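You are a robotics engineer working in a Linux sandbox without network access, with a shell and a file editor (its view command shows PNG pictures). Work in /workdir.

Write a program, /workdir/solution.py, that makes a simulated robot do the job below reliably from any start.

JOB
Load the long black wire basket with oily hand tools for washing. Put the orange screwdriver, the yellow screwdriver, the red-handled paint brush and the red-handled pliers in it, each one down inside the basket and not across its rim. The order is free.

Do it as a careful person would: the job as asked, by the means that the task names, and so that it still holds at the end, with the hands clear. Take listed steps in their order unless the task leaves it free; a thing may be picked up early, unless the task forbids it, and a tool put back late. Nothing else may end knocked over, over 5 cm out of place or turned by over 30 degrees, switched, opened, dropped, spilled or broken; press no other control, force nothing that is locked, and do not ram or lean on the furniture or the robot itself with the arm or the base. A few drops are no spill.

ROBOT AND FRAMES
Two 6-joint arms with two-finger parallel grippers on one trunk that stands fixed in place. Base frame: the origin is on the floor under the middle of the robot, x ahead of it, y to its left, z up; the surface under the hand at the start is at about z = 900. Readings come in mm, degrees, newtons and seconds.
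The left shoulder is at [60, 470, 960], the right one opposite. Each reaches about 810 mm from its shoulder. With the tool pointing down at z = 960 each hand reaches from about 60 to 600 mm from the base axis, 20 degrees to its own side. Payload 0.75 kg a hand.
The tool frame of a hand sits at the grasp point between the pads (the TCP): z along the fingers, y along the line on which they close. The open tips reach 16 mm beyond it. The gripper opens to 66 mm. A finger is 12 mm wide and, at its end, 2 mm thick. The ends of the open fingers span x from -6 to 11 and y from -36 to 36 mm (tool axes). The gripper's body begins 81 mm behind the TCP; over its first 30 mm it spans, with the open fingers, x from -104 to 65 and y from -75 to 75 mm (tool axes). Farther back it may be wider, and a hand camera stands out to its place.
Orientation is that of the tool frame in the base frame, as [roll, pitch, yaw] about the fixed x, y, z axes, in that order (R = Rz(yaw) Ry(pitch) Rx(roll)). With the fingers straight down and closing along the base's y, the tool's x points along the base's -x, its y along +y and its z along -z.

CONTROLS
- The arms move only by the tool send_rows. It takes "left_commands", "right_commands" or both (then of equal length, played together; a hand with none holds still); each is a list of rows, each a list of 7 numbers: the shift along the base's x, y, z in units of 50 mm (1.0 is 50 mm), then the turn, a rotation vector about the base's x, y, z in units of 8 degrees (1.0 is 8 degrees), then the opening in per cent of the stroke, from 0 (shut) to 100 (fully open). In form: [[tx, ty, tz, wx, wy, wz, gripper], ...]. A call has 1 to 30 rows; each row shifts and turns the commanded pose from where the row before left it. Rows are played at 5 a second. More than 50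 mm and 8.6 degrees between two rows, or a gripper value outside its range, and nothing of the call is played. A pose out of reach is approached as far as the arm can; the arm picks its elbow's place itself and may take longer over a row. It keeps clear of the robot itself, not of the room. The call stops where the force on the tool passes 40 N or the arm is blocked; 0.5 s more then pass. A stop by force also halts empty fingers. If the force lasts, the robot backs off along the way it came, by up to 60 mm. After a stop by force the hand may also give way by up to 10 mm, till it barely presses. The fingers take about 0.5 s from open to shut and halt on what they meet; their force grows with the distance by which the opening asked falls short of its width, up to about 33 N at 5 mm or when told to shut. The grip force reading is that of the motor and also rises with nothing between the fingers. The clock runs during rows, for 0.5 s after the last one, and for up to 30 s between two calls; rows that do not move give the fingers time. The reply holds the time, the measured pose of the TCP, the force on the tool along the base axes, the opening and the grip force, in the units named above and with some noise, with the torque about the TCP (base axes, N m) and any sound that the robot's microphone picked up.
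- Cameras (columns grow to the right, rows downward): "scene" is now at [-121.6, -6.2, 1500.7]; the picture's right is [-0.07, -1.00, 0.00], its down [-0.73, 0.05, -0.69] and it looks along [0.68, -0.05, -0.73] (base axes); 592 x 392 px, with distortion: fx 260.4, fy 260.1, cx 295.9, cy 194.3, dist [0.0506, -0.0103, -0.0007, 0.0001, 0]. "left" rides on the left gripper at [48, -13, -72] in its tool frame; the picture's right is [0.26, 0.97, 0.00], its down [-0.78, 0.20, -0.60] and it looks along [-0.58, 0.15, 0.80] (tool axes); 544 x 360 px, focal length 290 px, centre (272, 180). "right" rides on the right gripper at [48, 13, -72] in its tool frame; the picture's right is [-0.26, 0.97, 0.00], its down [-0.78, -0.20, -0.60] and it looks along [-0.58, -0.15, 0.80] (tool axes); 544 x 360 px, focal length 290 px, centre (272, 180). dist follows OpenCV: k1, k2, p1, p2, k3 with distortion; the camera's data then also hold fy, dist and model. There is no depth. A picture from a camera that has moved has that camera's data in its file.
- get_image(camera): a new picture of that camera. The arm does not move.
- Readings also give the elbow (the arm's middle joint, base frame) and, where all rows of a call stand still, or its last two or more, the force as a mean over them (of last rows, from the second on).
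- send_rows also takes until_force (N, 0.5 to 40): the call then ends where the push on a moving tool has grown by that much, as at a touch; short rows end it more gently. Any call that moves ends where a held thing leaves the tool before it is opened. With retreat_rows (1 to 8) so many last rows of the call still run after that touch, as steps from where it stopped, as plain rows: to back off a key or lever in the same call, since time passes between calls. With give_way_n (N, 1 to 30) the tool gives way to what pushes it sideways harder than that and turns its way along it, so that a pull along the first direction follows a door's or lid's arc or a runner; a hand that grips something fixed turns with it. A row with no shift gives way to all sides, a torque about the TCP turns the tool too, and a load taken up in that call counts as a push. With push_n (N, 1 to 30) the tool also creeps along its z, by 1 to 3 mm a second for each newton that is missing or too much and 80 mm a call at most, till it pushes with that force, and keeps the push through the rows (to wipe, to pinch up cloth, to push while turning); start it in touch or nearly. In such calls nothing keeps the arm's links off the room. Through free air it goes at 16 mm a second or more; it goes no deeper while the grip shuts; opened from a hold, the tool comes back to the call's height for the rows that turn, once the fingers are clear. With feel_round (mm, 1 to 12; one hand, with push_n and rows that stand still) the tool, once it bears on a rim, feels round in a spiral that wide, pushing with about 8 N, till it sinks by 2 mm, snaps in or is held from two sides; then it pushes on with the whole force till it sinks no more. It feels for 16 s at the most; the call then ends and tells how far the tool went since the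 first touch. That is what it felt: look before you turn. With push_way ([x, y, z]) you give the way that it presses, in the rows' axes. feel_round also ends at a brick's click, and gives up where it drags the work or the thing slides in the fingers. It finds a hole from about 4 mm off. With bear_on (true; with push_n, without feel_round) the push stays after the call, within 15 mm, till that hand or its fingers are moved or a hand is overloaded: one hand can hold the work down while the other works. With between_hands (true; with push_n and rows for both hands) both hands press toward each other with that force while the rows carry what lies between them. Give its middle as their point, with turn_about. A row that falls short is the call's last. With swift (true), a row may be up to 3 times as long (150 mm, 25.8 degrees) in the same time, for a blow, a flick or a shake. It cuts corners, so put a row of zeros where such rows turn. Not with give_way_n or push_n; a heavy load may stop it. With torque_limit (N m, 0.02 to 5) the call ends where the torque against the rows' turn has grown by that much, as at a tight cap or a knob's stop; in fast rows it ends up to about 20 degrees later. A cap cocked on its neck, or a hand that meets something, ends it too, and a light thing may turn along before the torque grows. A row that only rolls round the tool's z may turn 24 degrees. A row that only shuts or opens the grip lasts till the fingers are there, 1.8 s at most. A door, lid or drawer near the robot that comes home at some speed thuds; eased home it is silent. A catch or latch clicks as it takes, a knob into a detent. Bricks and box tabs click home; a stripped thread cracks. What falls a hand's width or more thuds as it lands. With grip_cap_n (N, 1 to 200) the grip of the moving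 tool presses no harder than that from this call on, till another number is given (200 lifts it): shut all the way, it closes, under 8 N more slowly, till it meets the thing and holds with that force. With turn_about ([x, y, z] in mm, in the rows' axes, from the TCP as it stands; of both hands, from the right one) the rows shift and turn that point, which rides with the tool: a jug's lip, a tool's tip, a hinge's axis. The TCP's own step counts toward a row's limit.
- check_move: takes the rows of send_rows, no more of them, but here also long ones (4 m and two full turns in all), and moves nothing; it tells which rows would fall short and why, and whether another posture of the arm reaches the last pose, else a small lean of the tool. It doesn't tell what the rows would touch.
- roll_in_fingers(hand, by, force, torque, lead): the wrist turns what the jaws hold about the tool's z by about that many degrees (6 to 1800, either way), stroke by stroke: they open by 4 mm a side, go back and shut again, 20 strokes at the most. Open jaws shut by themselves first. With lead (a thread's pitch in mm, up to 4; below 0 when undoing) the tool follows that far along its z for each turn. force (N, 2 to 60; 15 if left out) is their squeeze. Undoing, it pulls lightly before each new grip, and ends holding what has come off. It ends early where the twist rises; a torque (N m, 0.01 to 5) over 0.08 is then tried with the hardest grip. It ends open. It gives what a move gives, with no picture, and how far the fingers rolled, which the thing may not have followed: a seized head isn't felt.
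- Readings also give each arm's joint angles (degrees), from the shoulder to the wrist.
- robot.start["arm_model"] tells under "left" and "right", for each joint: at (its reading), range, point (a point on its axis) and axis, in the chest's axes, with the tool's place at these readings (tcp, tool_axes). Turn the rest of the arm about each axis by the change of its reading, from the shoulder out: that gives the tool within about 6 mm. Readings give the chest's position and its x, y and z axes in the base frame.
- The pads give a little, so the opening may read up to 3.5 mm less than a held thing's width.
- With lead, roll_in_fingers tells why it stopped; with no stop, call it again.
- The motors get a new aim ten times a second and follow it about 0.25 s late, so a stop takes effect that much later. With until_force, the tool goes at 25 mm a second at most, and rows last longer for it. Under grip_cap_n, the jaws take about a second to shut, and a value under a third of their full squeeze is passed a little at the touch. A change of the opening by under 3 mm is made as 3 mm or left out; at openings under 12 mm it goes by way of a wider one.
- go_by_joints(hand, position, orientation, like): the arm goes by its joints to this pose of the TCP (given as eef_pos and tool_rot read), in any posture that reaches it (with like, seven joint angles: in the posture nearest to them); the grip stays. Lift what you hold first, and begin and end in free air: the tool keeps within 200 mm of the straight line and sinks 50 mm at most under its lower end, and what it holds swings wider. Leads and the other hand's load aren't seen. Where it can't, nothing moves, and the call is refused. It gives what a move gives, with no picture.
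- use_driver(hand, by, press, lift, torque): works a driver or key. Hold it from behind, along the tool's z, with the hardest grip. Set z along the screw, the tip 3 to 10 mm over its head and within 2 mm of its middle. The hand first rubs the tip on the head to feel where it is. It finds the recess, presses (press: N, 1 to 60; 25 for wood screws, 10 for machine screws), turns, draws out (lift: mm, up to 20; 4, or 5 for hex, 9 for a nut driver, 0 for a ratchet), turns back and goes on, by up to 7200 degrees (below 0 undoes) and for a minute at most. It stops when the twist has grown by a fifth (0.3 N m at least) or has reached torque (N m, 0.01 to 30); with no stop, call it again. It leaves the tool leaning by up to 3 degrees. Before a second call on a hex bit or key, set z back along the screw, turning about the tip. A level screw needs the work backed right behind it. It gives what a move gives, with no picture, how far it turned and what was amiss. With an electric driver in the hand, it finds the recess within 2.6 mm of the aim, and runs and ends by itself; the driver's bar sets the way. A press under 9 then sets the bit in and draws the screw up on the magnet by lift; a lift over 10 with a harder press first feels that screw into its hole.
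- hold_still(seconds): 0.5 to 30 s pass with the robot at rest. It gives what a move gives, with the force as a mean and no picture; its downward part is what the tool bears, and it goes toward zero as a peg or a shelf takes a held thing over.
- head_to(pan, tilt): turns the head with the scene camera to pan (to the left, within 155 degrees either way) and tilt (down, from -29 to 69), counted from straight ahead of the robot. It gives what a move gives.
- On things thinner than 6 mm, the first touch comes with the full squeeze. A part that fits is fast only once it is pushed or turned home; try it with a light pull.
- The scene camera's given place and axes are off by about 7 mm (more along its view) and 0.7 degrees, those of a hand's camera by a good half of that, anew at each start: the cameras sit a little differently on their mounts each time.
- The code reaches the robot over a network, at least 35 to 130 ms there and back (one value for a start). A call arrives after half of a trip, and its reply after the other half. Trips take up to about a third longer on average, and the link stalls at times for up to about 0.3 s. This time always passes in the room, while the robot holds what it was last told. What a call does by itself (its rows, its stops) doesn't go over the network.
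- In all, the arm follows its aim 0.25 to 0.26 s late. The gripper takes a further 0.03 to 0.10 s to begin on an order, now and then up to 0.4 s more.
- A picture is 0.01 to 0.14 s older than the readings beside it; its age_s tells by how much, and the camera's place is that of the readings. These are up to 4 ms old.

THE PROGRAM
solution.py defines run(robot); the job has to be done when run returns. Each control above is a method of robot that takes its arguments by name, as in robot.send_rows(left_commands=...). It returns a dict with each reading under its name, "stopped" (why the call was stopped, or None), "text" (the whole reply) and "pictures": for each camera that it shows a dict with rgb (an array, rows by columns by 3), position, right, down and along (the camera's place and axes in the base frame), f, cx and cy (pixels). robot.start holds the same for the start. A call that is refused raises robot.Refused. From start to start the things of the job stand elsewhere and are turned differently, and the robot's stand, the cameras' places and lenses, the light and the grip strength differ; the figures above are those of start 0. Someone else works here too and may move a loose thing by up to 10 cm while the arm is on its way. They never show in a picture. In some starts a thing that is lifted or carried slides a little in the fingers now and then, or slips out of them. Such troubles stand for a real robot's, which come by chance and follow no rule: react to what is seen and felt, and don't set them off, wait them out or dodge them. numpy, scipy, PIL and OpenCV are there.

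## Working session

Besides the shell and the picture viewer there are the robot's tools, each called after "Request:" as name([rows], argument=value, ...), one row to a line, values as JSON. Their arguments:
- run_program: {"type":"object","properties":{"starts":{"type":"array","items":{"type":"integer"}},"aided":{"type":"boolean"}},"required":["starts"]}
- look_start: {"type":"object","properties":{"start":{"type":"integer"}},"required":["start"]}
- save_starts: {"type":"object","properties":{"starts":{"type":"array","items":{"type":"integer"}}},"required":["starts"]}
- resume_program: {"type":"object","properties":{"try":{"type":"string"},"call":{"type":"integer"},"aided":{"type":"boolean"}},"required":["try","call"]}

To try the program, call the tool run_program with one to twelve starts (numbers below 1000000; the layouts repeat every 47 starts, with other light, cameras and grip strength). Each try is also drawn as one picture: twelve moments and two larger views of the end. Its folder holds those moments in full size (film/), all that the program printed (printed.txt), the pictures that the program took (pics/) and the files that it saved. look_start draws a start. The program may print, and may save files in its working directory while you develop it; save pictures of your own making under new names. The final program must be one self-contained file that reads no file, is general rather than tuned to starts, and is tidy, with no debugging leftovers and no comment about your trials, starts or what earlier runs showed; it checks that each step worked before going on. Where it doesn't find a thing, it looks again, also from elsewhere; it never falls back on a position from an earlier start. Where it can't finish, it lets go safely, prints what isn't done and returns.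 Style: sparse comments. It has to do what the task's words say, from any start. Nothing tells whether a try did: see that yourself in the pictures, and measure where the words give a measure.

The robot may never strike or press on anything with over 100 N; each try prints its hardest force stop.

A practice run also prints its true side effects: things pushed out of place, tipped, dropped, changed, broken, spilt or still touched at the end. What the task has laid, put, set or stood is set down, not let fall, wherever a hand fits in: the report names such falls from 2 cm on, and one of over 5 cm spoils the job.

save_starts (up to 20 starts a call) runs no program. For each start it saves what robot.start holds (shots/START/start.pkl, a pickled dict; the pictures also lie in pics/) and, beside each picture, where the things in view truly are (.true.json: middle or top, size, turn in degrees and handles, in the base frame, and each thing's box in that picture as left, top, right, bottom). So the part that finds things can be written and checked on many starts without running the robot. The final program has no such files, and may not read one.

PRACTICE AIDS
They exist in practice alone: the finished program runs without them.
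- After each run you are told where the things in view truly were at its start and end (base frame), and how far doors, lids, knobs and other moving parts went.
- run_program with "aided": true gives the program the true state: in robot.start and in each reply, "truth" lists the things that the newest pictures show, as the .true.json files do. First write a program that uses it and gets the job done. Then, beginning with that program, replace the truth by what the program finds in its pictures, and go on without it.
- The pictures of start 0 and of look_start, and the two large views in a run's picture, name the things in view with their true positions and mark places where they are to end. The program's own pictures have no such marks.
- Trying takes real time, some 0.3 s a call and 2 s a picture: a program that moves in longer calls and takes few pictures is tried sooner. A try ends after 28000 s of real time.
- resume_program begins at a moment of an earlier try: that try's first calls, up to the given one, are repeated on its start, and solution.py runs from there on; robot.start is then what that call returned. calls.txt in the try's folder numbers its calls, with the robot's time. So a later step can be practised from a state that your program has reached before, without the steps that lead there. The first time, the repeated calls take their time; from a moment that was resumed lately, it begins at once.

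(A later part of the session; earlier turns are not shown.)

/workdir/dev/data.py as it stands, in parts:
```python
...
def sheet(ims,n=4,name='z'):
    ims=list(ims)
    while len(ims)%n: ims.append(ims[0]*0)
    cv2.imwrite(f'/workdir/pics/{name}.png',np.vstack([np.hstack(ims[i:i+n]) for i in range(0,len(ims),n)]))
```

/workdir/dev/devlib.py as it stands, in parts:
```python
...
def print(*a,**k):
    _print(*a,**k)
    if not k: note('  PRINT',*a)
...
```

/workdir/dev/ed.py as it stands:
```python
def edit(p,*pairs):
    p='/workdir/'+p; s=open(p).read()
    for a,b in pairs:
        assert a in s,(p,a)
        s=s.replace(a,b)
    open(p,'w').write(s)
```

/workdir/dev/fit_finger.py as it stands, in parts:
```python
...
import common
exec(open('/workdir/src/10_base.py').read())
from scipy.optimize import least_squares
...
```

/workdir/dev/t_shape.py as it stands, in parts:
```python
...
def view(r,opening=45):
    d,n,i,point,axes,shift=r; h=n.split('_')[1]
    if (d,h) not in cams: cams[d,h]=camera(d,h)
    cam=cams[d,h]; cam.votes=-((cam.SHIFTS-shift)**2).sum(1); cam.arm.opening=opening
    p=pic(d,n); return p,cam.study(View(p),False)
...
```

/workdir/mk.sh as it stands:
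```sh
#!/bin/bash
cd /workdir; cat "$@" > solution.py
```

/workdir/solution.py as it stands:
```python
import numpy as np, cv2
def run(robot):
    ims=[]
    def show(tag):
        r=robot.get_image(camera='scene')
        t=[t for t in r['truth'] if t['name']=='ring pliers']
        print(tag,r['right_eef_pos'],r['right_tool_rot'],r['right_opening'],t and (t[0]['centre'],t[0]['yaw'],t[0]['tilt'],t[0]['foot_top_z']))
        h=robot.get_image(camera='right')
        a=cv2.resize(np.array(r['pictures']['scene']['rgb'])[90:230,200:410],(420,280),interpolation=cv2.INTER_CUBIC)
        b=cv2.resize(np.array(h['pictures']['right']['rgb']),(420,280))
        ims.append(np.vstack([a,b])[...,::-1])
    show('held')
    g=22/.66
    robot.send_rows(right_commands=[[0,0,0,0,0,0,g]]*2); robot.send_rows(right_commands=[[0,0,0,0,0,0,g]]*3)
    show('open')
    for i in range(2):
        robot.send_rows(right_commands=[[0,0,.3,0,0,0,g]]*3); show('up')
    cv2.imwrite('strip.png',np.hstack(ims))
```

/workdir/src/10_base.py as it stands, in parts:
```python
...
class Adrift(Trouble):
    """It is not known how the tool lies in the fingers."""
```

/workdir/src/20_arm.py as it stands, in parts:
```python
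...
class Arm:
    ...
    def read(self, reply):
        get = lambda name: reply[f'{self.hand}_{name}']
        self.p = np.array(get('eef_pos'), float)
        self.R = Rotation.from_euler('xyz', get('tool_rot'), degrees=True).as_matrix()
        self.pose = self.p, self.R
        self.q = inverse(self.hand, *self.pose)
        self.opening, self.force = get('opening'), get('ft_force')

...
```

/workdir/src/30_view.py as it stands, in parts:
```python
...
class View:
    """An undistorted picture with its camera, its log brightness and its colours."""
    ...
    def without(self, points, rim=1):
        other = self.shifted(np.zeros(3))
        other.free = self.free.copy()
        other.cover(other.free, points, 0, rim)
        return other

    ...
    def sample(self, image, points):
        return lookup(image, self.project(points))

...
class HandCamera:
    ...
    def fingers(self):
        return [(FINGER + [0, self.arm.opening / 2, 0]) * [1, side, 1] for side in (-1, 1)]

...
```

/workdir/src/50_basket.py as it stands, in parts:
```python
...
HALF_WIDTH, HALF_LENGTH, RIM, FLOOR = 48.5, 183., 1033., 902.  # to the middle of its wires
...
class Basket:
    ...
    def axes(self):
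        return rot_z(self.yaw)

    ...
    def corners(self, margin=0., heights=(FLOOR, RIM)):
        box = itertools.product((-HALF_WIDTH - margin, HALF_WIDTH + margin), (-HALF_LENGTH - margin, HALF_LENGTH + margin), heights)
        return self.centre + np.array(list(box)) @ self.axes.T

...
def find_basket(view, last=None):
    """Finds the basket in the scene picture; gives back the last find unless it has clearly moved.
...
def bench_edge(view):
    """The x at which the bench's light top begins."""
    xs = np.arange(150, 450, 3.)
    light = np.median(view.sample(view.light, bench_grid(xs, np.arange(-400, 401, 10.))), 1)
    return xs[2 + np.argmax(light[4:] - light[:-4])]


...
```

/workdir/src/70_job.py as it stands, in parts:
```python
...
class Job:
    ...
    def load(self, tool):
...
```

Request:
resume_program(try="046_start248", call=283, aided=true)

```text
start 248: the program crashed; ended at 400 s after 1 calls; force stops 0; side effects: ring pliers handle is still touched; picture: runs/047_start248/film.png
truly, at the start (base frame, mm): orange screwdriver middle [389.0, -15.0, 920.0], turned -84.0 degrees; yellow screwdriver middle [334.0, -347.0, 913.0], turned 97.0 degrees; paint brush middle [462.0, 262.0, 908.0], turned 57.0 degrees; ring pliers middle [539.0, -526.0, 906.0], turned -77.0 degrees; hex key middle [454.0, -434.0, 902.0], turned -175.0 degrees; mesh basket middle [495.0, -80.0, 972.0], turned -90.0 degrees
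truly, at the end (base frame, mm): orange screwdriver middle [524.0, -50.0, 918.0], turned 90.0 degrees; yellow screwdriver middle [465.0, -123.0, 914.0], turned 94.0 degrees; paint brush middle [508.0, -13.0, 930.0], turned -104.0 degrees; ring pliers middle [505.0, -73.0, 1069.0], turned -151.0 degrees; pliers handle middle [486.0, -69.0, 1030.0], turned to 8.6 degrees (shut 0.0, open 24.0); mesh basket middle [496.0, -80.0, 972.0], turned -90.0 degrees; steel parts dish middle [640.0, -30.0, 921.0], turned -90.0 degrees; servo cover middle [630.0, 100.0, 906.0], turned -90.0 degrees; test key middle [769.0, 0.0, 935.0], slid to -0.0 (shut 0.0, open 2.0); tester on key middle [769.0, 40.0, 935.0], slid to -0.0 (shut 0.0, open 2.0); funnel middle [630.0, 240.0, 962.0], turned -90.0 degrees; solenoid tester middle [850.0, 80.0, 959.0], turned -90.0 degrees
truly, parts that move: pliers handle turns from 0 (shut) to 24 (open) degrees: -0 at the start, -0 to 8.6 on the way, 8.6 at the end; bath heat key slides from 0 (shut) to 2 (open) mm: -0 at the start, -0 to -0 on the way, -0 at the end; bath start key slides from 0 (shut) to 2 (open) mm: -0 at the start, -0 to -0 on the way, -0 at the end; tester on key slides from 0 (shut) to 2 (open) mm: -0 at the start, -0 to -0 on the way, -0 at the end; test key slides from 0 (shut) to 2 (open) mm: -0 at the start, -0 to -0 on the way, -0 at the end; pump hub bush slides from 0 (shut) to 15 (open) mm: 0 at the start, 0 to 0 on the way, 0 at the end
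Traceback (most recent call last):
  File "solution.py", line 12, in run
    show('held')
    ~~~~^^^^^^^^
  File "solution.py", line 7, in show
    print(tag,r['right_eef_pos'],r['right_tool_rot'],r['right_opening'],t and (t[0]['centre'],t[0]['yaw'],t[0]['tilt'],t[0]['foot_top_z']))
              ~^^^^^^^^^^^^^^^^^
KeyError: 'right_eef_pos'
```

```bash
cd /workdir && sed -i "s/print(tag,r\['right_eef_pos'\],r\['right_tool_rot'\],r\['right_opening'\],/print(tag,/" solution.py
```

```text
(no output)
```

Request:
resume_program(try="046_start248", call=283, aided=true)

```text
start 248: the program ran to its end; ended at 405 s after 12 calls; force stops 0; side effects: none; picture: runs/048_start248/film.png
truly, at the start (base frame, mm): orange screwdriver middle [389.0, -15.0, 920.0], turned -84.0 degrees; yellow screwdriver middle [334.0, -347.0, 913.0], turned 97.0 degrees; paint brush middle [462.0, 262.0, 908.0], turned 57.0 degrees; ring pliers middle [539.0, -526.0, 906.0], turned -77.0 degrees; hex key middle [454.0, -434.0, 902.0], turned -175.0 degrees; mesh basket middle [495.0, -80.0, 972.0], turned -90.0 degrees
truly, at the end (base frame, mm): orange screwdriver middle [513.0, -50.0, 918.0], turned 97.0 degrees; yellow screwdriver middle [462.0, -123.0, 914.0], turned 91.0 degrees; paint brush middle [492.0, -12.0, 929.0], turned -97.0 degrees; ring pliers middle [529.0, -64.0, 1000.0], turned -143.0 degrees; pliers handle middle [495.0, -78.0, 976.0], turned to 8.8 degrees (shut 0.0, open 24.0); mesh basket middle [498.0, -80.0, 972.0], turned -90.0 degrees; steel parts dish middle [640.0, -30.0, 921.0], turned -90.0 degrees; servo cover middle [630.0, 100.0, 906.0], turned -90.0 degrees; test key middle [769.0, 0.0, 935.0], slid to -0.0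 (shut 0.0, open 2.0); tester on key middle [769.0, 40.0, 935.0], slid to -0.0 (shut 0.0, open 2.0); valve body bolt middle [708.0, -331.0, 904.0], turned 159.0 degrees; valve body bolt middle [701.0, -341.0, 904.0], turned 131.0 degrees; valve body bolt middle [724.0, -319.0, 904.0], turned 133.0 degrees; funnel middle [630.0, 240.0, 962.0], turned -90.0 degrees; valve body bolt middle [738.0, -313.0, 904.0], turned 130.0 degrees
truly, parts that move: pliers handle turns from 0 (shut) to 24 (open) degrees: 8.6 at the start, 8.6 to 8.8 on the way, 8.8 at the end; test key slides from 0 (shut) to 2 (open) mm: -0 at the start, -0 to -0 on the way, -0 at the end; tester on key slides from 0 (shut) to 2 (open) mm: -0 at the start, -0 to -0 on the way, -0 at the end
held ([505.0, -73.0, 1069.0], -151.0, 63, [993.0, 1145.0])
open ([529.0, -64.0, 1000.0], -143.0, 62, [896.0, 1104.0])
up ([529.0, -64.0, 1000.0], -143.0, 62, [896.0, 1104.0])
up ([529.0, -64.0, 1000.0], -143.0, 62, [896.0, 1104.0])
```

```bash
cd /workdir && ./mk.sh src/*.py && cat > dev/t_rel.py <<'EOF'
import glob,pickle,re,sys,numpy as np,os
sys.path.insert(0,'/workdir')
np.set_printoptions(precision=0,suppress=True)
rows=[]
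for f in sorted(glob.glob('/workdir/runs/*/log.pkl')):
    d=os.path.dirname(f); name=os.path.basename(d)
    if int(name[:3])<int(sys.argv[1]): continue
    try: L=pickle.load(open(f,'rb'))
    except Exception: continue
    for line in open(d+'/notes.txt'):
        m=re.match(r'\s*(\d+)\s+\d+s put_in .*T\(\[(.*?)\] yaw \S+ tilt (\S+) z \[(.*?)\]',line)
        if not m: continue
        n=int(m[1]); prev=[e for e in L if e['kind']=='hand' and e['n']<n and e.get('by')=='check_hold']
        if not prev: continue
        e=prev[-1]; tool,place,axes=e['hold']; A=e['pose'][1]@axes.T
        tn={'pliers':'ring pliers'}.get(tool,tool)
        after=[x['truth'].get(tn) for x in L if x['n']>n][:3]
        if not after or not after[-1]: continue
        z=after[-1]['foot_top_z']
        pitch=np.degrees(np.arcsin(A[2,0])); roll=np.degrees(np.arctan2(A[2,1],A[2,2]))
        rows.append((tool,name,pitch,roll*np.sign(place[1]) if tool=='pliers' else roll,place[0],z[1],after[-1]['centre'][2]))
pickle.dump(rows,open('/workdir/dev/rel.pkl','wb'))
for tool in sorted({r[0] for r in rows}):
    R=[r for r in rows if r[0]==tool]
    print(tool,len(R))
    for lo,hi in ((-90,-25),(-25,-5),(-5,5),(5,15),(15,25),(25,35),(35,90)):
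        for sg in ((-1,1) if tool=='pliers' else (0,)):
            S=[r for r in R if lo<=r[2]<hi and (sg==0 or r[3]*sg>0)]
            if S: print('  nose up %d..%d'%(lo,hi),'held leg up' if sg>0 else 'held leg down' if sg<0 else '',len(S),'roll %.0f'%np.mean([abs(r[3]) for r in S]),'tops',sorted([int(r[5]) for r in S])[::-1][:7],'median %.0f'%np.median([r[5] for r in S]))
EOF
python3 dev/t_rel.py 15
```

```text
orange screwdriver 127
  nose up -90..-25  68 roll 12 tops [1081, 1014, 968, 962, 962, 962, 948] median 948
  nose up -25..-5  13 roll 13 tops [1019, 948, 948, 948, 948, 948, 948] median 948
  nose up 15..25  3 roll 15 tops [948, 935, 935] median 935
  nose up 25..35  9 roll 11 tops [948, 939, 935, 935, 935, 935, 935] median 935
  nose up 35..90  34 roll 11 tops [956, 948, 948, 948, 948, 948, 948] median 935
paint brush 128
  nose up -90..-25  97 roll 22 tops [968, 967, 967, 966, 966, 965, 965] median 955
  nose up -25..-5  27 roll 41 tops [988, 978, 966, 965, 964, 964, 964] median 950
  nose up 15..25  2 roll 1 tops [953, 951] median 952
  nose up 35..90  2 roll 31 tops [964, 921] median 942
pliers 125
  nose up -90..-25 held leg up 65 roll 60 tops [1040, 1033, 1002, 994, 990, 989, 988] median 960
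  nose up -25..-5 held leg up 1 roll 60 tops [974] median 974
  nose up -5..5 held leg up 2 roll 60 tops [1006, 947] median 976
  nose up 5..15 held leg up 11 roll 60 tops [978, 971, 963, 958, 957, 953, 951] median 953
  nose up 15..25 held leg down 3 roll 60 tops [970, 958, 957] median 958
  nose up 15..25 held leg up 12 roll 60 tops [997, 992, 977, 965, 964, 959, 957] median 958
  nose up 25..35 held leg down 2 roll 62 tops [977, 951] median 964
  nose up 25..35 held leg up 7 roll 60 tops [985, 960, 956, 955, 955, 951, 940] median 955
  nose up 35..90 held leg down 11 roll 60 tops [994, 989, 974, 973, 968, 958, 957] median 958
  nose up 35..90 held leg up 11 roll 60 tops [981, 981, 979, 971, 970, 965, 957] median 965
yellow screwdriver 129
  nose up -90..-25  87 roll 12 tops [1113, 1081, 1062, 1052, 1009, 1006, 1000] median 941
  nose up -25..-5  13 roll 3 tops [994, 988, 950, 946, 944, 943, 933] median 933
  nose up 5..15  2 roll 20 tops [986, 924] median 955
  nose up 15..25  3 roll 14 tops [956, 941, 924] median 941
  nose up 25..35  9 roll 15 tops [1035, 1029, 994, 978, 963, 945, 924] median 963
  nose up 35..90  15 roll 7 tops [985, 964, 951, 940, 935, 933, 933] median 927
```

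```bash
cd /workdir && cat > dev/t_high.py <<'EOF'
import glob,pickle,re,sys,numpy as np,os,cv2
sys.path.insert(0,'/workdir'); sys.path.insert(0,'/workdir/dev'); from data import sheet
rows=pickle.load(open('/workdir/dev/rel.pkl','rb')); ims=[]
for r in rows:
    if r[5]<1030: continue
    print(r)
    L=pickle.load(open(f'/workdir/runs/{r[1]}/log.pkl','rb')); tn={'pliers':'ring pliers'}.get(r[0],r[0])
    hit=[e for e in L if e['truth'].get(tn) and e['truth'][tn]['foot_top_z'][1]==r[5]]
    s=[e for e in hit if e['kind']=='scene']; h=[e for e in hit if e['kind']=='hand' and e['by']=='look_at']
    if not s or not h: continue
    a=cv2.resize(np.array(s[0]['pic']['rgb'])[110:240,230:425],(390,260),interpolation=cv2.INTER_CUBIC); b=cv2.resize(np.array(h[0]['pic']['rgb']),(390,260))
    im=np.vstack([a,b])[...,::-1].copy(); cv2.putText(im,'%s %s %d'%(r[1],r[0][:3],r[5]),(4,510),0,.6,(0,255,255),2); ims.append(im)
sheet(ims,4)
EOF
python3 dev/t_high.py | cut -c1-150
```

```text
('orange screwdriver', '020_start72', np.float64(-38.6), np.float64(-33.699999999999974), np.float64(0.5), 1081.0, 1057.0)
('pliers', '025_start50', np.float64(-40.29545937504655), np.float64(59.868154666056206), np.float64(-70.1564132018947), 1040.0, 960.0)
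('pliers', '028_start74', np.float64(-39.777793070528524), np.float64(60.45076765752114), np.float64(-70.1564132018947), 1033.0, 957.0)
('yellow screwdriver', '029_start81', np.float64(-39.56966103946353), np.float64(19.557020387396413), np.float64(-4.65446298663448), 1062.0, 982.0)
('yellow screwdriver', '031_start70', np.float64(28.691672490569122), np.float64(-1.698332038516703), np.float64(-0.0014847823561270346), 1035.0, 969.
('yellow screwdriver', '032_start104', np.float64(-29.953144823712204), np.float64(-29.672335667205566), np.float64(-5.589332091029783), 1052.0, 978.0
('yellow screwdriver', '032_start105', np.float64(-34.86433536027922), np.float64(-2.8641916764142414), np.float64(-5.216407808031418), 1081.0, 999.0)
('yellow screwdriver', '039_start154', np.float64(-30.085919296998874), np.float64(-19.831545601419574), np.float64(0.0014847823561270346), 1113.0, 10
```

View /workdir/pics/z.png

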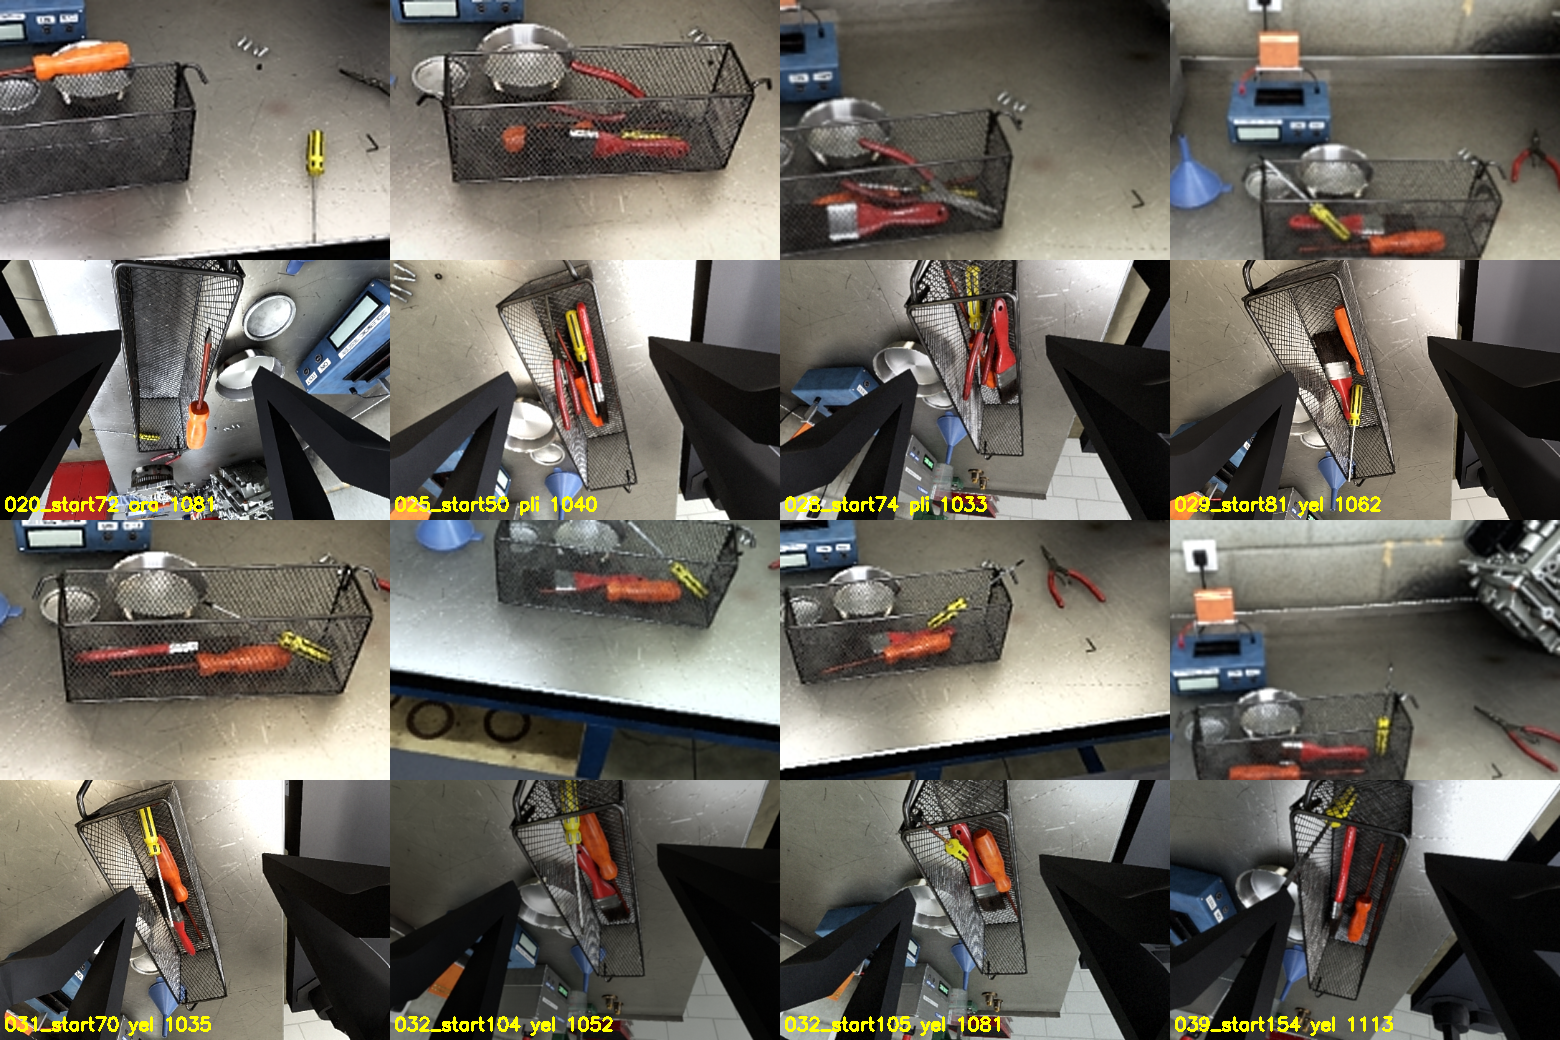

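```bash
cd /workdir && cat src/50_basket.py
```

```text
# ---------------------------------------------------------------- the basket

HALF_WIDTH, HALF_LENGTH, RIM, FLOOR = 48.5, 183., 1033., 902.  # to the middle of its wires


@dataclass
class Basket:
    centre: np.ndarray
    yaw: float
    score: float = 0.

    @property
    def axes(self):
        return rot_z(self.yaw)

    def local(self, points):
        return (points - self.centre) @ self.axes

    def corners(self, margin=0., heights=(FLOOR, RIM)):
        box = itertools.product((-HALF_WIDTH - margin, HALF_WIDTH + margin), (-HALF_LENGTH - margin, HALF_LENGTH + margin), heights)
        return self.centre + np.array(list(box)) @ self.axes.T

    def wires(self):
        """Middle, direction, crosswise direction, half length and thickness of the long and then the short frame wires."""
        x, y, _ = self.axes.T
        return [(self.centre + side * out * across + z * UP, along, across, half, thickness)
                for along, across, half, out in ((y, x, HALF_LENGTH, HALF_WIDTH), (x, y, HALF_WIDTH, HALF_LENGTH))
                for z, thickness in ((RIM, 5.), (FLOOR, 3.5)) for side in (-1, 1)]

    def encloses(self, points, margin=0.):
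        local = np.abs(self.local(points))
        return (local[..., 0] < HALF_WIDTH + margin) & (local[..., 1] < HALF_LENGTH + margin)

    def grid(self, z, across, along, margin=0.):
        xs, ys = (np.linspace(-half - margin, half + margin, n) for half, n in ((HALF_WIDTH, across), (HALF_LENGTH, along)))
        return self.centre + np.array(list(itertools.product(xs, ys, [z]))) @ self.axes.T

    def clearance(self, points):
        """Least distance of the points from the box round the basket and from the hooks at its ends; below 0 inside."""
        boxes = np.array([[HALF_WIDTH + 3, HALF_LENGTH + 3, RIM + 4], [18, HALF_LENGTH + 36, RIM + 13]])
        beyond = np.abs(self.local(points))[:, None] - boxes
        return (np.linalg.norm(np.maximum(beyond, 0), axis=-1) + np.minimum(beyond.max(-1), 0)).min()


def outline_fits(view, middle, shifts, yaws, gap):
    """For each yaw, the place near the middle where the basket's outline best parts dark mesh from lighter ground.
    The shifts are along x, along y and up the line of sight."""
    W, L = HALF_WIDTH + 2, HALF_LENGTH + 2
    hull = np.array([[-W, -L, FLOOR], [-W, L, FLOOR], [-W, L, RIM], [W, L, RIM + 2], [W, -L, RIM + 2], [-W, -L, RIM],
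                     [-W, -L, FLOOR]])
    counts = (20, 8, 6, 16, 6, 8)
    points = np.vstack([a + np.linspace(.06, .94, n)[:, None] * (b - a) for a, b, n in zip(hull, hull[1:], counts)])
    along = np.repeat(np.diff(hull, axis=0), counts, 0)
    sight = view.place - middle - UP * (FLOOR + RIM) / 2
    centres = middle + np.array(list(itertools.product(*shifts))) @ [[1, 0, 0], [0, 1, 0], sight / sight[2]]
    light = cv2.GaussianBlur(view.light, (0, 0), gap / 2)
    for yaw in yaws:
        X = centres[:, None] + points @ rot_z(yaw).T
        uv = view.project(X)
        out = (view.project(X + .01 * along @ rot_z(yaw).T) - uv)[..., ::-1] * [1, -1]
        out *= gap / np.linalg.norm(out, axis=-1, keepdims=True)
        step = np.clip(lookup(light, uv + out) - lookup(light, uv - .7 * out), -.3, .45)
        score = (step * (lookup(view.free, uv + out) > .99)).mean(1) / .45
        yield Basket(centres[score.argmax()], yaw, score.max())


def find_basket(view, last=None):
    """Finds the basket in the scene picture; gives back the last find unless it has clearly moved.
    At the first find its height is left free, and shows the camera's error."""
    if last is None:
        middle, span, heights = np.array([500, -40, 0]), (220, 300), np.array([-1, 0, 1])
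    else:
        middle, span, heights = last.centre, (130, 130), np.zeros(1)
    near = np.arange(-3, 4)

    def refined(basket):
        for step, gap in ((4., 2.5), (2., 2.), (1., 1.5)):
            shifts = near * step, near * step, heights * 2.5 * step
            basket = best_of(outline_fits(view, basket.centre, shifts, basket.yaw + near * step / 3, gap))
        return basket

    rough = outline_fits(view, middle, (*(np.arange(-s, s, 11.) for s in span), 17 * heights), np.arange(-32, 33, 4.), 3.5)
    best = best_of(map(refined, sorted(rough, key=lambda basket: -basket.score)[:4]))
    if last is not None:
        stayed = best_of(outline_fits(view, last.centre, (near * .7, near * .7, [0]), [last.yaw], 1.5))
        if stayed.score > .75 * best.score or best.score < .3:
            return last
    return best


def likeness(view, detail, earlier, basket):
    """Correlation of the fine detail in two scene pictures along the basket's outline."""
    hull = np.zeros_like(detail)
    view.cover(hull, basket.corners(), 1)
    band = (cv2.dilate(hull, np.ones((7, 7))) - cv2.erode(hull, np.ones((11, 11)))) * cv2.erode(view.free, np.ones((5, 5)))
    a, b = detail * band, earlier * band
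    return (a * b).sum() / (length(a) * length(b) + 1e-9)


def dark_lines(view, wire, reach, slope, keep):
    """Dark lines that run near a frame wire, each as its strength and two of its pixels."""
    middle, along, across, half, thickness = wire
    t = np.linspace(-half, half, 241)
    t = t[view.sample(view.free, middle + t[:, None] * along + np.linspace(-reach, reach, 9)[:, None, None] * across).max(0) > .5]
    if len(t) < 12:
        return []
    ends = middle + np.outer(t[[0, -1]], along)
    depth, s = (ends - view.place) @ view.axes[:, 2], np.linspace(0, 1, 100)
    t = t[0] + (t[-1] - t[0]) * s * depth[0] / (s * depth[0] + (1 - s) * depth[1])
    points = middle + t[:, None] * along
    pixel = np.linalg.norm(points - view.place, axis=1) / view.f
    sight = view.place - middle - along * (along @ (view.place - middle))
    slant = length(sight) / max(abs(sight[2]), 1)
    d = np.arange(-reach - slope * half, reach + slope * half, .5)
    at = lambda image, offset: view.sample(image, points[:, None] + (d + slant * offset[:, None])[..., None] * across)
    outer, inner = thickness / 2 + 1.2 * pixel, np.maximum(thickness / 2 - 1.2 * pixel, 0)
    dip = sum(np.clip(at(view.light, side * outer) - at(view.light, side * inner), -.5, .5) for side in (-1, 1))
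    dip *= (at(view.free, outer) > .99) & (at(view.free, -outer) > .99)

    pivot, slopes = np.median(t), np.arange(-slope, slope + 1e-6, 1.2 / (t[-1] - t[0]))
    columns = np.arange(len(d)) + np.rint(2 * np.outer(slopes, t - pivot)).astype(int)[..., None]
    lines = dip[np.arange(100)[:, None], columns.clip(0, len(d) - 1)]
    table = lines.mean(1) * length(np.diff(view.project(ends), axis=0)) * (np.abs(d) <= reach)
    found = []
    while len(found) < keep and table.max() > 6:
        i, j = np.unravel_index(table.argmax(), table.shape)
        total = np.cumsum(lines[i, :, j].clip(0))
        span = t[np.searchsorted(total, total[-1] * np.array([.12, .88]))]
        aside = d[j] + slopes[i] * (span - pivot)
        found.append((table[i, j], view.project(middle + np.outer(span, along) + np.outer(aside, across))))
        table[:, np.abs(d - d[j]) < 2.5] = 0
    return found


def same_line(a, b):
    if a is None or b is None:
        return False
    normal = (a[1] - a[0])[::-1] * [1, -1]
    return abs((b - a[0]).mean(0) @ normal) < 6 * length(normal)


def fit_to_basket(view, basket, prior, spread, search):
    """Shift and turn about the TCP that put the frame wires on dark lines, and the strength of each wire's line."""
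    def misfit(view, wire, uv):
        n = np.cross(wire[0] - view.place, wire[1]) @ view.axes
        return np.c_[uv - view.centre, np.full(2, view.f)] @ n / np.hypot(n[0], n[1])

    fix = prior.copy()
    for count, reach, slope, keep, noise in ((4, search, .22, 6, 2.5), (4, 8, .04, 3, 1.5), (8, 5, .03, 1, 1.2)):
        here, *nudged = (view.shifted(f[:3], f[3:], view.hand[0]) for f in fix + np.vstack([np.zeros(6), .1 * np.eye(6)]))
        choices = []
        for i, wire in enumerate(basket.wires()[:count]):
            lines = [(0., np.zeros((6, 6)), np.zeros(6), 0., None)]
            for strength, uv in dark_lines(here, wire, reach * (1 if i < 4 else 4), slope, keep):
                r = misfit(here, wire, uv) / noise
                J = np.array([misfit(v, wire, uv) / noise - r for v in nudged]).T * 10
                lines.append((strength, J.T @ J, J.T @ r, r @ r, uv))
            choices.append(lines)
        mixes = np.array(list(itertools.product(*[range(len(c)) for c in choices])))
        strength, H, g, rest = (sum(np.array([line[k] for line in c])[mixes[:, i]] for i, c in enumerate(choices))
                                for k in range(4))
        for rim in (0, 1):
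            twice = np.array([[same_line(a[4], b[4]) for b in choices[rim + 2]] for a in choices[rim]])
            strength[twice[mixes[:, rim], mixes[:, rim + 2]]] = -np.inf
        g = g + (fix - prior) / spread ** 2
        steps = -np.linalg.solve(H + np.diag(spread ** -2.), g[..., None])[..., 0]
        best = np.argmax(strength - 3 * (rest + (g * steps).sum(1)))
        fix = fix + steps[best]
    return fix, np.array([c[k][0] for c, k in zip(choices, mixes[best])])


def bench_grid(xs, ys):
    return np.stack(np.broadcast_arrays(xs[:, None], ys, BENCH), -1)


def bench_edge(view):
    """The x at which the bench's light top begins."""
    xs = np.arange(150, 450, 3.)
    light = np.median(view.sample(view.light, bench_grid(xs, np.arange(-400, 401, 10.))), 1)
    return xs[2 + np.argmax(light[4:] - light[:-4])]


def litter(view):
    """Places on the bench where the scene picture shows some small thing."""
    light, kernel = cv2.GaussianBlur(view.light, (0, 0), .7), np.ones((7, 7))
    marks = np.maximum(cv2.morphologyEx(light, cv2.MORPH_BLACKHAT, kernel), .8 * cv2.morphologyEx(light, cv2.MORPH_TOPHAT, kernel))
    grid = bench_grid(np.arange(bench_edge(view) + 40, 850, 6.), np.arange(-750, 750, 6.))
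    return grid[view.sample(cv2.dilate(marks * view.free, np.ones((2, 2))), grid) > .19]


class Clutter:
    """Space over the bench that no picture has shown to be empty."""
    LOW, HIGH, CELL = np.array([320, -860, 910]), np.array([900, 860, 1051]), 10

    def __init__(self):
        self.cells = np.stack(np.meshgrid(*[np.arange(a, b, self.CELL) for a, b in zip(self.LOW, self.HIGH)], indexing='ij'), -1)
        self.full = np.ones(self.cells.shape[:3], bool)

    def carve(self, view, known):
        """Clears what lies in front of plain bench, or of the known things."""
        edges = cv2.morphologyEx(cv2.GaussianBlur(view.light, (0, 0), .8), cv2.MORPH_GRADIENT, np.ones((3, 3)))
        busy = np.max([ramp(edges, .1, .25), ramp(view.hsv[..., 1], .3, .45), ramp(view.hsv[..., 2], 45, 30)], 0).astype(np.float32)
        size = int(30 * view.f / (view.place[2] - BENCH) * .6) | 1
        for points in known:
            view.cover(busy, points, 0, size)
        plain = (cv2.blur(busy, (size, size)) < .45) * view.free
        self.full &= view.sample(plain, self.cells) < .5
        standing = np.logical_and.accumulate(self.full, 2) & self.full[..., :8].all(2, keepdims=True)
        overhang = distance_transform_edt(~standing, (self.CELL, self.CELL, 2 * self.CELL)) < 55
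        self.room = distance_transform_edt(~(self.full & overhang & (self.cells[..., 2] > BENCH + 35)), self.CELL)

    def clearance(self, points):
        index = np.rint((points - self.LOW) / self.CELL).astype(int)
        inside = index.clip(0, np.array(self.full.shape) - 1)
        return np.hypot(self.room[tuple(inside.T)], np.linalg.norm(index - inside, axis=1) * self.CELL)
```

```bash
cd /workdir && cat > dev/t_slip.py <<'EOF'
import glob,pickle,re,sys,numpy as np,os
np.set_printoptions(precision=0,suppress=True)
out=[]
for f in sorted(glob.glob('/workdir/runs/*/log.pkl')):
    d=os.path.dirname(f); name=os.path.basename(d)
    if int(name[:3])<20: continue
    try: L=pickle.load(open(f,'rb'))
    except Exception: continue
    for line in open(d+'/notes.txt'):
        m=re.match(r'\s*STOP call (\d+) stopped in row (\d+) .*left the tool.*?\[\(\[(.*?)\]',line)
        if not m: continue
        n=int(m[1]); p=np.array(m[3].split(','),float)
        prev=[e for e in L if e['kind']=='hand' and e['n']<n]; e=prev[-1]
        tool=CUR=None
        pp=[l for l in open(d+'/notes.txt') if 'plan_pick H' in l and int(l.split()[0])<n][-1]
        tn={'yel':'yellow screwdriver','ora':'orange screwdriver','pai':'paint brush','pli':'ring pliers'}[pp.split()[4]]
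        after=[x['truth'].get(tn) for x in L if x['n']>n][:2]
        if not after: continue
        a=np.array(after[-1]['centre']); b=np.array(e['truth'][tn]['centre'])
        if e['by']=='sight':
            z=e['pose'][1][:,2]
            print(name,tn[:3],'row',m[2],'rise %.0f'%(p[2]-e['pose'][0][2]),'hand moved',(p-e['pose'][0])[:2],'tool moved',(a-b)[:2],'%.0f'%np.hypot(*(a-b)[:2]),'fingers',z[:2]*10)
        else: print(name,tn[:3],'row',m[2],'in carry; hand at',p,'tool to',a)
EOF
python3 dev/t_slip.py; echo; for r in 041 042 043 045 046; do echo $r $(cat runs/${r}_*/printed.txt | grep -c "left the tool") $(grep -l "left the tool" runs/${r}_*/printed.txt | wc -l); done
```

```text
026_start57 yel row 9 rise 95 hand moved [-1. -0.] tool moved [12. -8.] 14 fingers [ 4. -4.]
026_start58 ora row 1 in carry; hand at [ 469. -165. 1094.] tool to [437. -80. 924.]
026_start58 yel row 10 rise 119 hand moved [-14.   8.] tool moved [-59. -12.] 60 fingers [3. 3.]
026_start61 pai row 9 rise 98 hand moved [ 0. -3.] tool moved [ 1. -6.] 6 fingers [-1.  4.]
027_start50 yel row 8 rise 77 hand moved [2. 0.] tool moved [  0. -21.] 21 fingers [-0. -4.]
027_start57 yel row 6 rise 48 hand moved [-1.  1.] tool moved [8. 5.] 9 fingers [ 4. -4.]
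027_start57 rin row 1 in carry; hand at [ 514.  -83. 1104.] tool to [535. -94. 925.]
028_start63 yel row 6 rise 52 hand moved [-7. -1.] tool moved [-2. -4.] 4 fingers [ 1. -4.]
028_start66 pai row 11 rise 160 hand moved [ 0. -0.] tool moved [79. 55.] 96 fingers [3. 5.]
028_start68 ora row 9 rise 118 hand moved [1. 2.] tool moved [12. 12.] 17 fingers [1. 5.]
028_start69 rin row 7 rise 56 hand moved [-2.  2.] tool moved [-4. -1.] 4 fingers [0. 0.]
028_start73 rin row 8 rise 75 hand moved [1. 0.] tool moved [ 5. -1.] 5 fingers [2. 3.]
028_start74 rin row 10 rise 116 hand moved [-34.  -4.] tool moved [-36.  -1.] 36 fingers [-1. -1.]
029_start117 ora row 7 rise 72 hand moved [-1. -1.] tool moved [4. 2.] 4 fingers [0. 4.]
029_start117 yel row 7 rise 61 hand moved [3. 1.] tool moved [-1. -3.] 3 fingers [-0.  4.]
029_start73 rin row 11 rise 153 hand moved [-1. -2.] tool moved [ 35. -17.] 39 fingers [2. 3.]
029_start73 rin row 6 rise 44 hand moved [2. 3.] tool moved [1. 4.] 4 fingers [ 5. -1.]
029_start73 rin row 11 rise 140 hand moved [-2. -0.] tool moved [29. -6.] 30 fingers [3. 3.]
029_start73 rin row 8 rise 81 hand moved [ 3. -2.] tool moved [2. 3.] 4 fingers [ 4. -1.]
029_start76 ora row 1 in carry; hand at [ 303.  158. 1076.] tool to [314. 109. 916.]
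029_start76 pai row 11 rise 156 hand moved [2. 2.] tool moved [28.  1.] 28 fingers [ 2. -0.]
029_start79 yel row 6 rise 50 hand moved [-0.  1.] tool moved [0. 3.] 3 fingers [ 0. -0.]
029_start80 ora row 10 rise 129 hand moved [-30. -11.] tool moved [-28.  18.] 33 fingers [ 3. -1.]
029_start80 pai row 9 rise 99 hand moved [ 1. -1.] tool moved [ 3. -6.] 7 fingers [ 2. -0.]
029_start80 pai row 5 rise 38 hand moved [-1. -3.] tool moved [-3. -3.] 4 fingers [ 5. -1.]
029_start80 yel row 8 rise 78 hand moved [1. 1.] tool moved [-5. -5.] 7 fingers [3. 2.]
029_start96 rin row 8 rise 72 hand moved [-5.  4.] tool moved [-11.   0.] 11 fingers [ 1. -0.]
031_start106 rin row 8 rise 21 hand moved [-94. -39.] tool moved [-68. -23.] 72 fingers [6. 2.]
031_start80 pai row 6 rise 46 hand moved [ 0. -0.] tool moved [-2. -1.] 2 fingers [ 2. -0.]
032_start102 yel row 8 rise 79 hand moved [-2.  0.] tool moved [ 1. 11.] 11 fingers [ 0. -2.]
032_start105 rin row 15 in carry; hand at [ 569. -308. 1152.] tool to [ 606. -286.  906.]
032_start95 ora row 1 in carry; hand at [ 294.  -82. 1087.] tool to [ 366. -254.  916.]
032_start95 pai row 9 rise 106 hand moved [-2. -1.] tool moved [10. -5.] 11 fingers [ 0. -0.]
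032_start95 pai row 6 in carry; hand at [ 450.  231. 1133.] tool to [662. 248. 908.]
038_start105 pai row 8 rise 75 hand moved [-1.  0.] tool moved [ 0. -2.] 2 fingers [ 0. -2.]
038_start95 ora row 11 rise 148 hand moved [-40.   4.] tool moved [-50. -30.] 58 fingers [3. 2.]
039_start151 rin row 5 in carry; hand at [ 518.  -64. 1075.] tool to [531. -69. 923.]
039_start158 pai row 9 rise 108 hand moved [-1.  1.] tool moved [1. 0.] 1 fingers [ 0. -0.]
040_start163 pai row 7 rise 61 hand moved [-2.  3.] tool moved [-2.  4.] 4 fingers [ 0. -0.]
040_start167 ora row 10 rise 101 hand moved [-1.  3.] tool moved [ 0. 13.] 13 fingers [ 0. -2.]
040_start169 rin row 7 rise 55 hand moved [-2. -0.] tool moved [-5. -3.] 6 fingers [ 3. -2.]
044_start210 pai row 11 rise 152 hand moved [-2. -2.] tool moved [-15. -12.] 19 fingers [ 0. -0.]
044_start215 ora row 11 rise 131 hand moved [-34.   6.] tool moved [-25. -13.] 28 fingers [2. 4.]
044_start220 rin row 7 rise 55 hand moved [ 2. -0.] tool moved [ 1. -8.] 8 fingers [ 5. -2.]
045_start222 pai row 9 rise 94 hand moved [-0. -1.] tool moved [-3. -1.] 3 fingers [5. 0.]
045_start243 yel row 7 rise 68 hand moved [1. 0.] tool moved [ 1. 15.] 15 fingers [0. 4.]

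041 4 3
042 9 5
043 5 3
045 2 2
046 9 4
```

```bash
cd /workdir && python3 - <<'EOF'
import sys
sys.path.insert(0,'/workdir/dev'); from ed import edit
edit('src/10_base.py',
('''    """It is not known how the tool lies in the fingers."""
''','''    """It is not known how the tool lies in the fingers."""


class Lost(Trouble):
    """The tool is nowhere to be seen."""
'''))
edit('src/50_basket.py',
('''def dark_lines(view''','''def leaning_out(view, earlier, basket):
    """Where something that the earlier scene picture lacks sticks out over the far rim, along the basket; or None."""
    change = view.light - earlier.light
    change = np.abs(cv2.GaussianBlur(change, (0, 0), .7) - cv2.GaussianBlur(change, (0, 0), 5))
    change *= cv2.erode(view.without(basket.corners(4)).free * earlier.free, np.ones((3, 3)))
    ys = np.arange(-HALF_LENGTH, HALF_LENGTH, 2.)
    rods = np.array([[[HALF_WIDTH + .6 * t, slope * t, RIM + .8 * t] for t in range(14, 36, 3)] for slope in np.arange(-1.5, 1.6, .15)])
    points = basket.centre + (rods + np.outer(ys, [0, 1, 0])[:, None, None]) @ basket.axes.T
    strength = view.sample(change, points).min(2).max(1)
    return ys[strength.argmax()], strength.max()


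def dark_lines(view'''))
EOF
./mk.sh src/*.py && cat > dev/t_lean.py <<'EOF'
import glob,pickle,re,sys,numpy as np,os,cv2,json
sys.path.insert(0,'/workdir')
from solution import *
from multiprocessing import Pool
def one(f):
    d=os.path.dirname(f); name=os.path.basename(d); out=[]
    try: L=pickle.load(open(f,'rb'))
    except Exception: return out
    S=[e for e in L if e['kind']=='scene']; lines=open(d+'/notes.txt').read().split('\n')
    loc=[int(l.split()[0]) for l in lines if re.match(r'\s*\d+\s+\d+s locate',l)]
    def mk(e):
        v=View(e['pic']); v.free=v.free*e['free']; return v
    b=None
    for l in lines:
        m=re.match(r'\s*(\d+)\s+\d+s put_in',l)
        if not m: continue
        n=int(m[1]); n0=max(k for k in loc if k<n)
        e0=[e for e in S if e['n']<=n0][-1]; e1=[e for e in S if e['n']>n]
        if not e1: continue
        v0,v1=mk(e0),mk(e1[0])
        b0=find_basket(v0,b); b=find_basket(v1,b0)
        y,s=leaning_out(v1,v0.without(b0.corners(4)),b)
        top=max([t['foot_top_z'][1] for k,t in e1[0]['truth'].items() if 'screwdriver' in k or k in('paint brush','ring pliers')])
        out.append((round(float(s),3),name,n,y,top,round(bench_edge(v0)-b.centre[0])))
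    return out
if __name__=='__main__':
    fs=[f for f in sorted(glob.glob('/workdir/runs/*/log.pkl')) if int(f.split('/')[-2][:3])>=29]
    R=sorted(sum(Pool(4).map(one,fs),[]),reverse=True)
    print(len(R),np.percentile([r[0] for r in R],[50,90,97]), np.percentile([r[5] for r in R],[0,5,25,50,75,95,100]))
    for r in R[:12]: print(r)
    print([r for r in R[12:] if r[4]>1040])
    def pic(n):
        p=f'/workdir/runs/046_start248/pics/{n}_scene'; j=json.load(open(p+'.json')); j['rgb']=cv2.imread(p+'.png')[...,::-1]; return View(j)
    v0,v1=pic(260),pic(323); b=find_basket(v1); print('248',leaning_out(v1,v0.without(b.corners(4)),b))
EOF
time python3 dev/t_lean.py
```

```text
350 [0.014   0.025   0.03553] [-248.   -232.65 -224.   -217.   -207.   -183.   -172.  ]
(0.515, '029_start77', 245, np.float64(145.0), 962.0, -219)
(0.065, '044_start215', 92, np.float64(-183.0), 944.0, -172)
(0.043, '032_start102', 320, np.float64(-181.0), 970.0, -205)
(0.041, '040_start167', 317, np.float64(-169.0), 953.0, -207)
(0.04, '039_start154', 293, np.float64(-183.0), 1113.0, -227)
(0.04, '032_start104', 81, np.float64(125.0), 948.0, -240)
(0.039, '039_start150', 264, np.float64(113.0), 994.0, -227)
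(0.039, '029_start73', 419, np.float64(-177.0), 1002.0, -212)
(0.038, '032_start98', 314, np.float64(-169.0), 959.0, -206)
(0.037, '040_start165', 126, np.float64(113.0), 935.0, -221)
(0.036, '031_start115', 131, np.float64(115.0), 956.0, -221)
(0.035, '038_start145', 345, np.float64(-183.0), 955.0, -213)
[(0.026, '029_start81', 249, np.float64(143.0), 1062.0, -223), (0.024, '032_start105', 311, np.float64(-181.0), 1081.0, -227), (0.022, '029_start81', 313, np.float64(143.0), 1063.0, -220), (0.017, '039_start154', 228, np.float64(-133.0), 1113.0, -227), (0.009, '032_start105', 200, np.float64(131.0), 1081.0, -227), (0.009, '032_start104', 203, np.float64(117.0), 1052.0, -240)]
248 (np.float64(-9.0), np.float32(0.41665754))
real	2m10.649s
user	4m0.438s
sys	0m12.779s
```

```bash
cd /workdir && python3 - <<'EOF'
import pickle,sys,cv2,numpy as np,re
sys.path.insert(0,'/workdir/dev'); from data import sheet
d='/workdir/runs/029_start77'; L=pickle.load(open(d+'/log.pkl','rb')); lines=open(d+'/notes.txt').read().split('\n')
loc=[int(l.split()[0]) for l in lines if re.match(r'\s*\d+\s+\d+s locate',l)]; n0=max(k for k in loc if k<245)
S=[e for e in L if e['kind']=='scene']; es=[[e for e in S if e['n']<=n0][-1],[e for e in S if e['n']>245][0]]
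sheet([cv2.resize(np.array(e['pic']['rgb'])[110:270,180:420,::-1],(480,320),interpolation=cv2.INTER_CUBIC) for e in es],2)
print([l[:110] for l in lines if 'BASKET' in l])
EOF
```

```text
['  3 BASKET B([452. -90.] 1.5 0.54) [442.0, -92.0, 905.0]', '198 BASKET B([496. -88.] 11.1 0.33) None', '214 BASKET B([500. -84.] 16.1 0.38) None']
```

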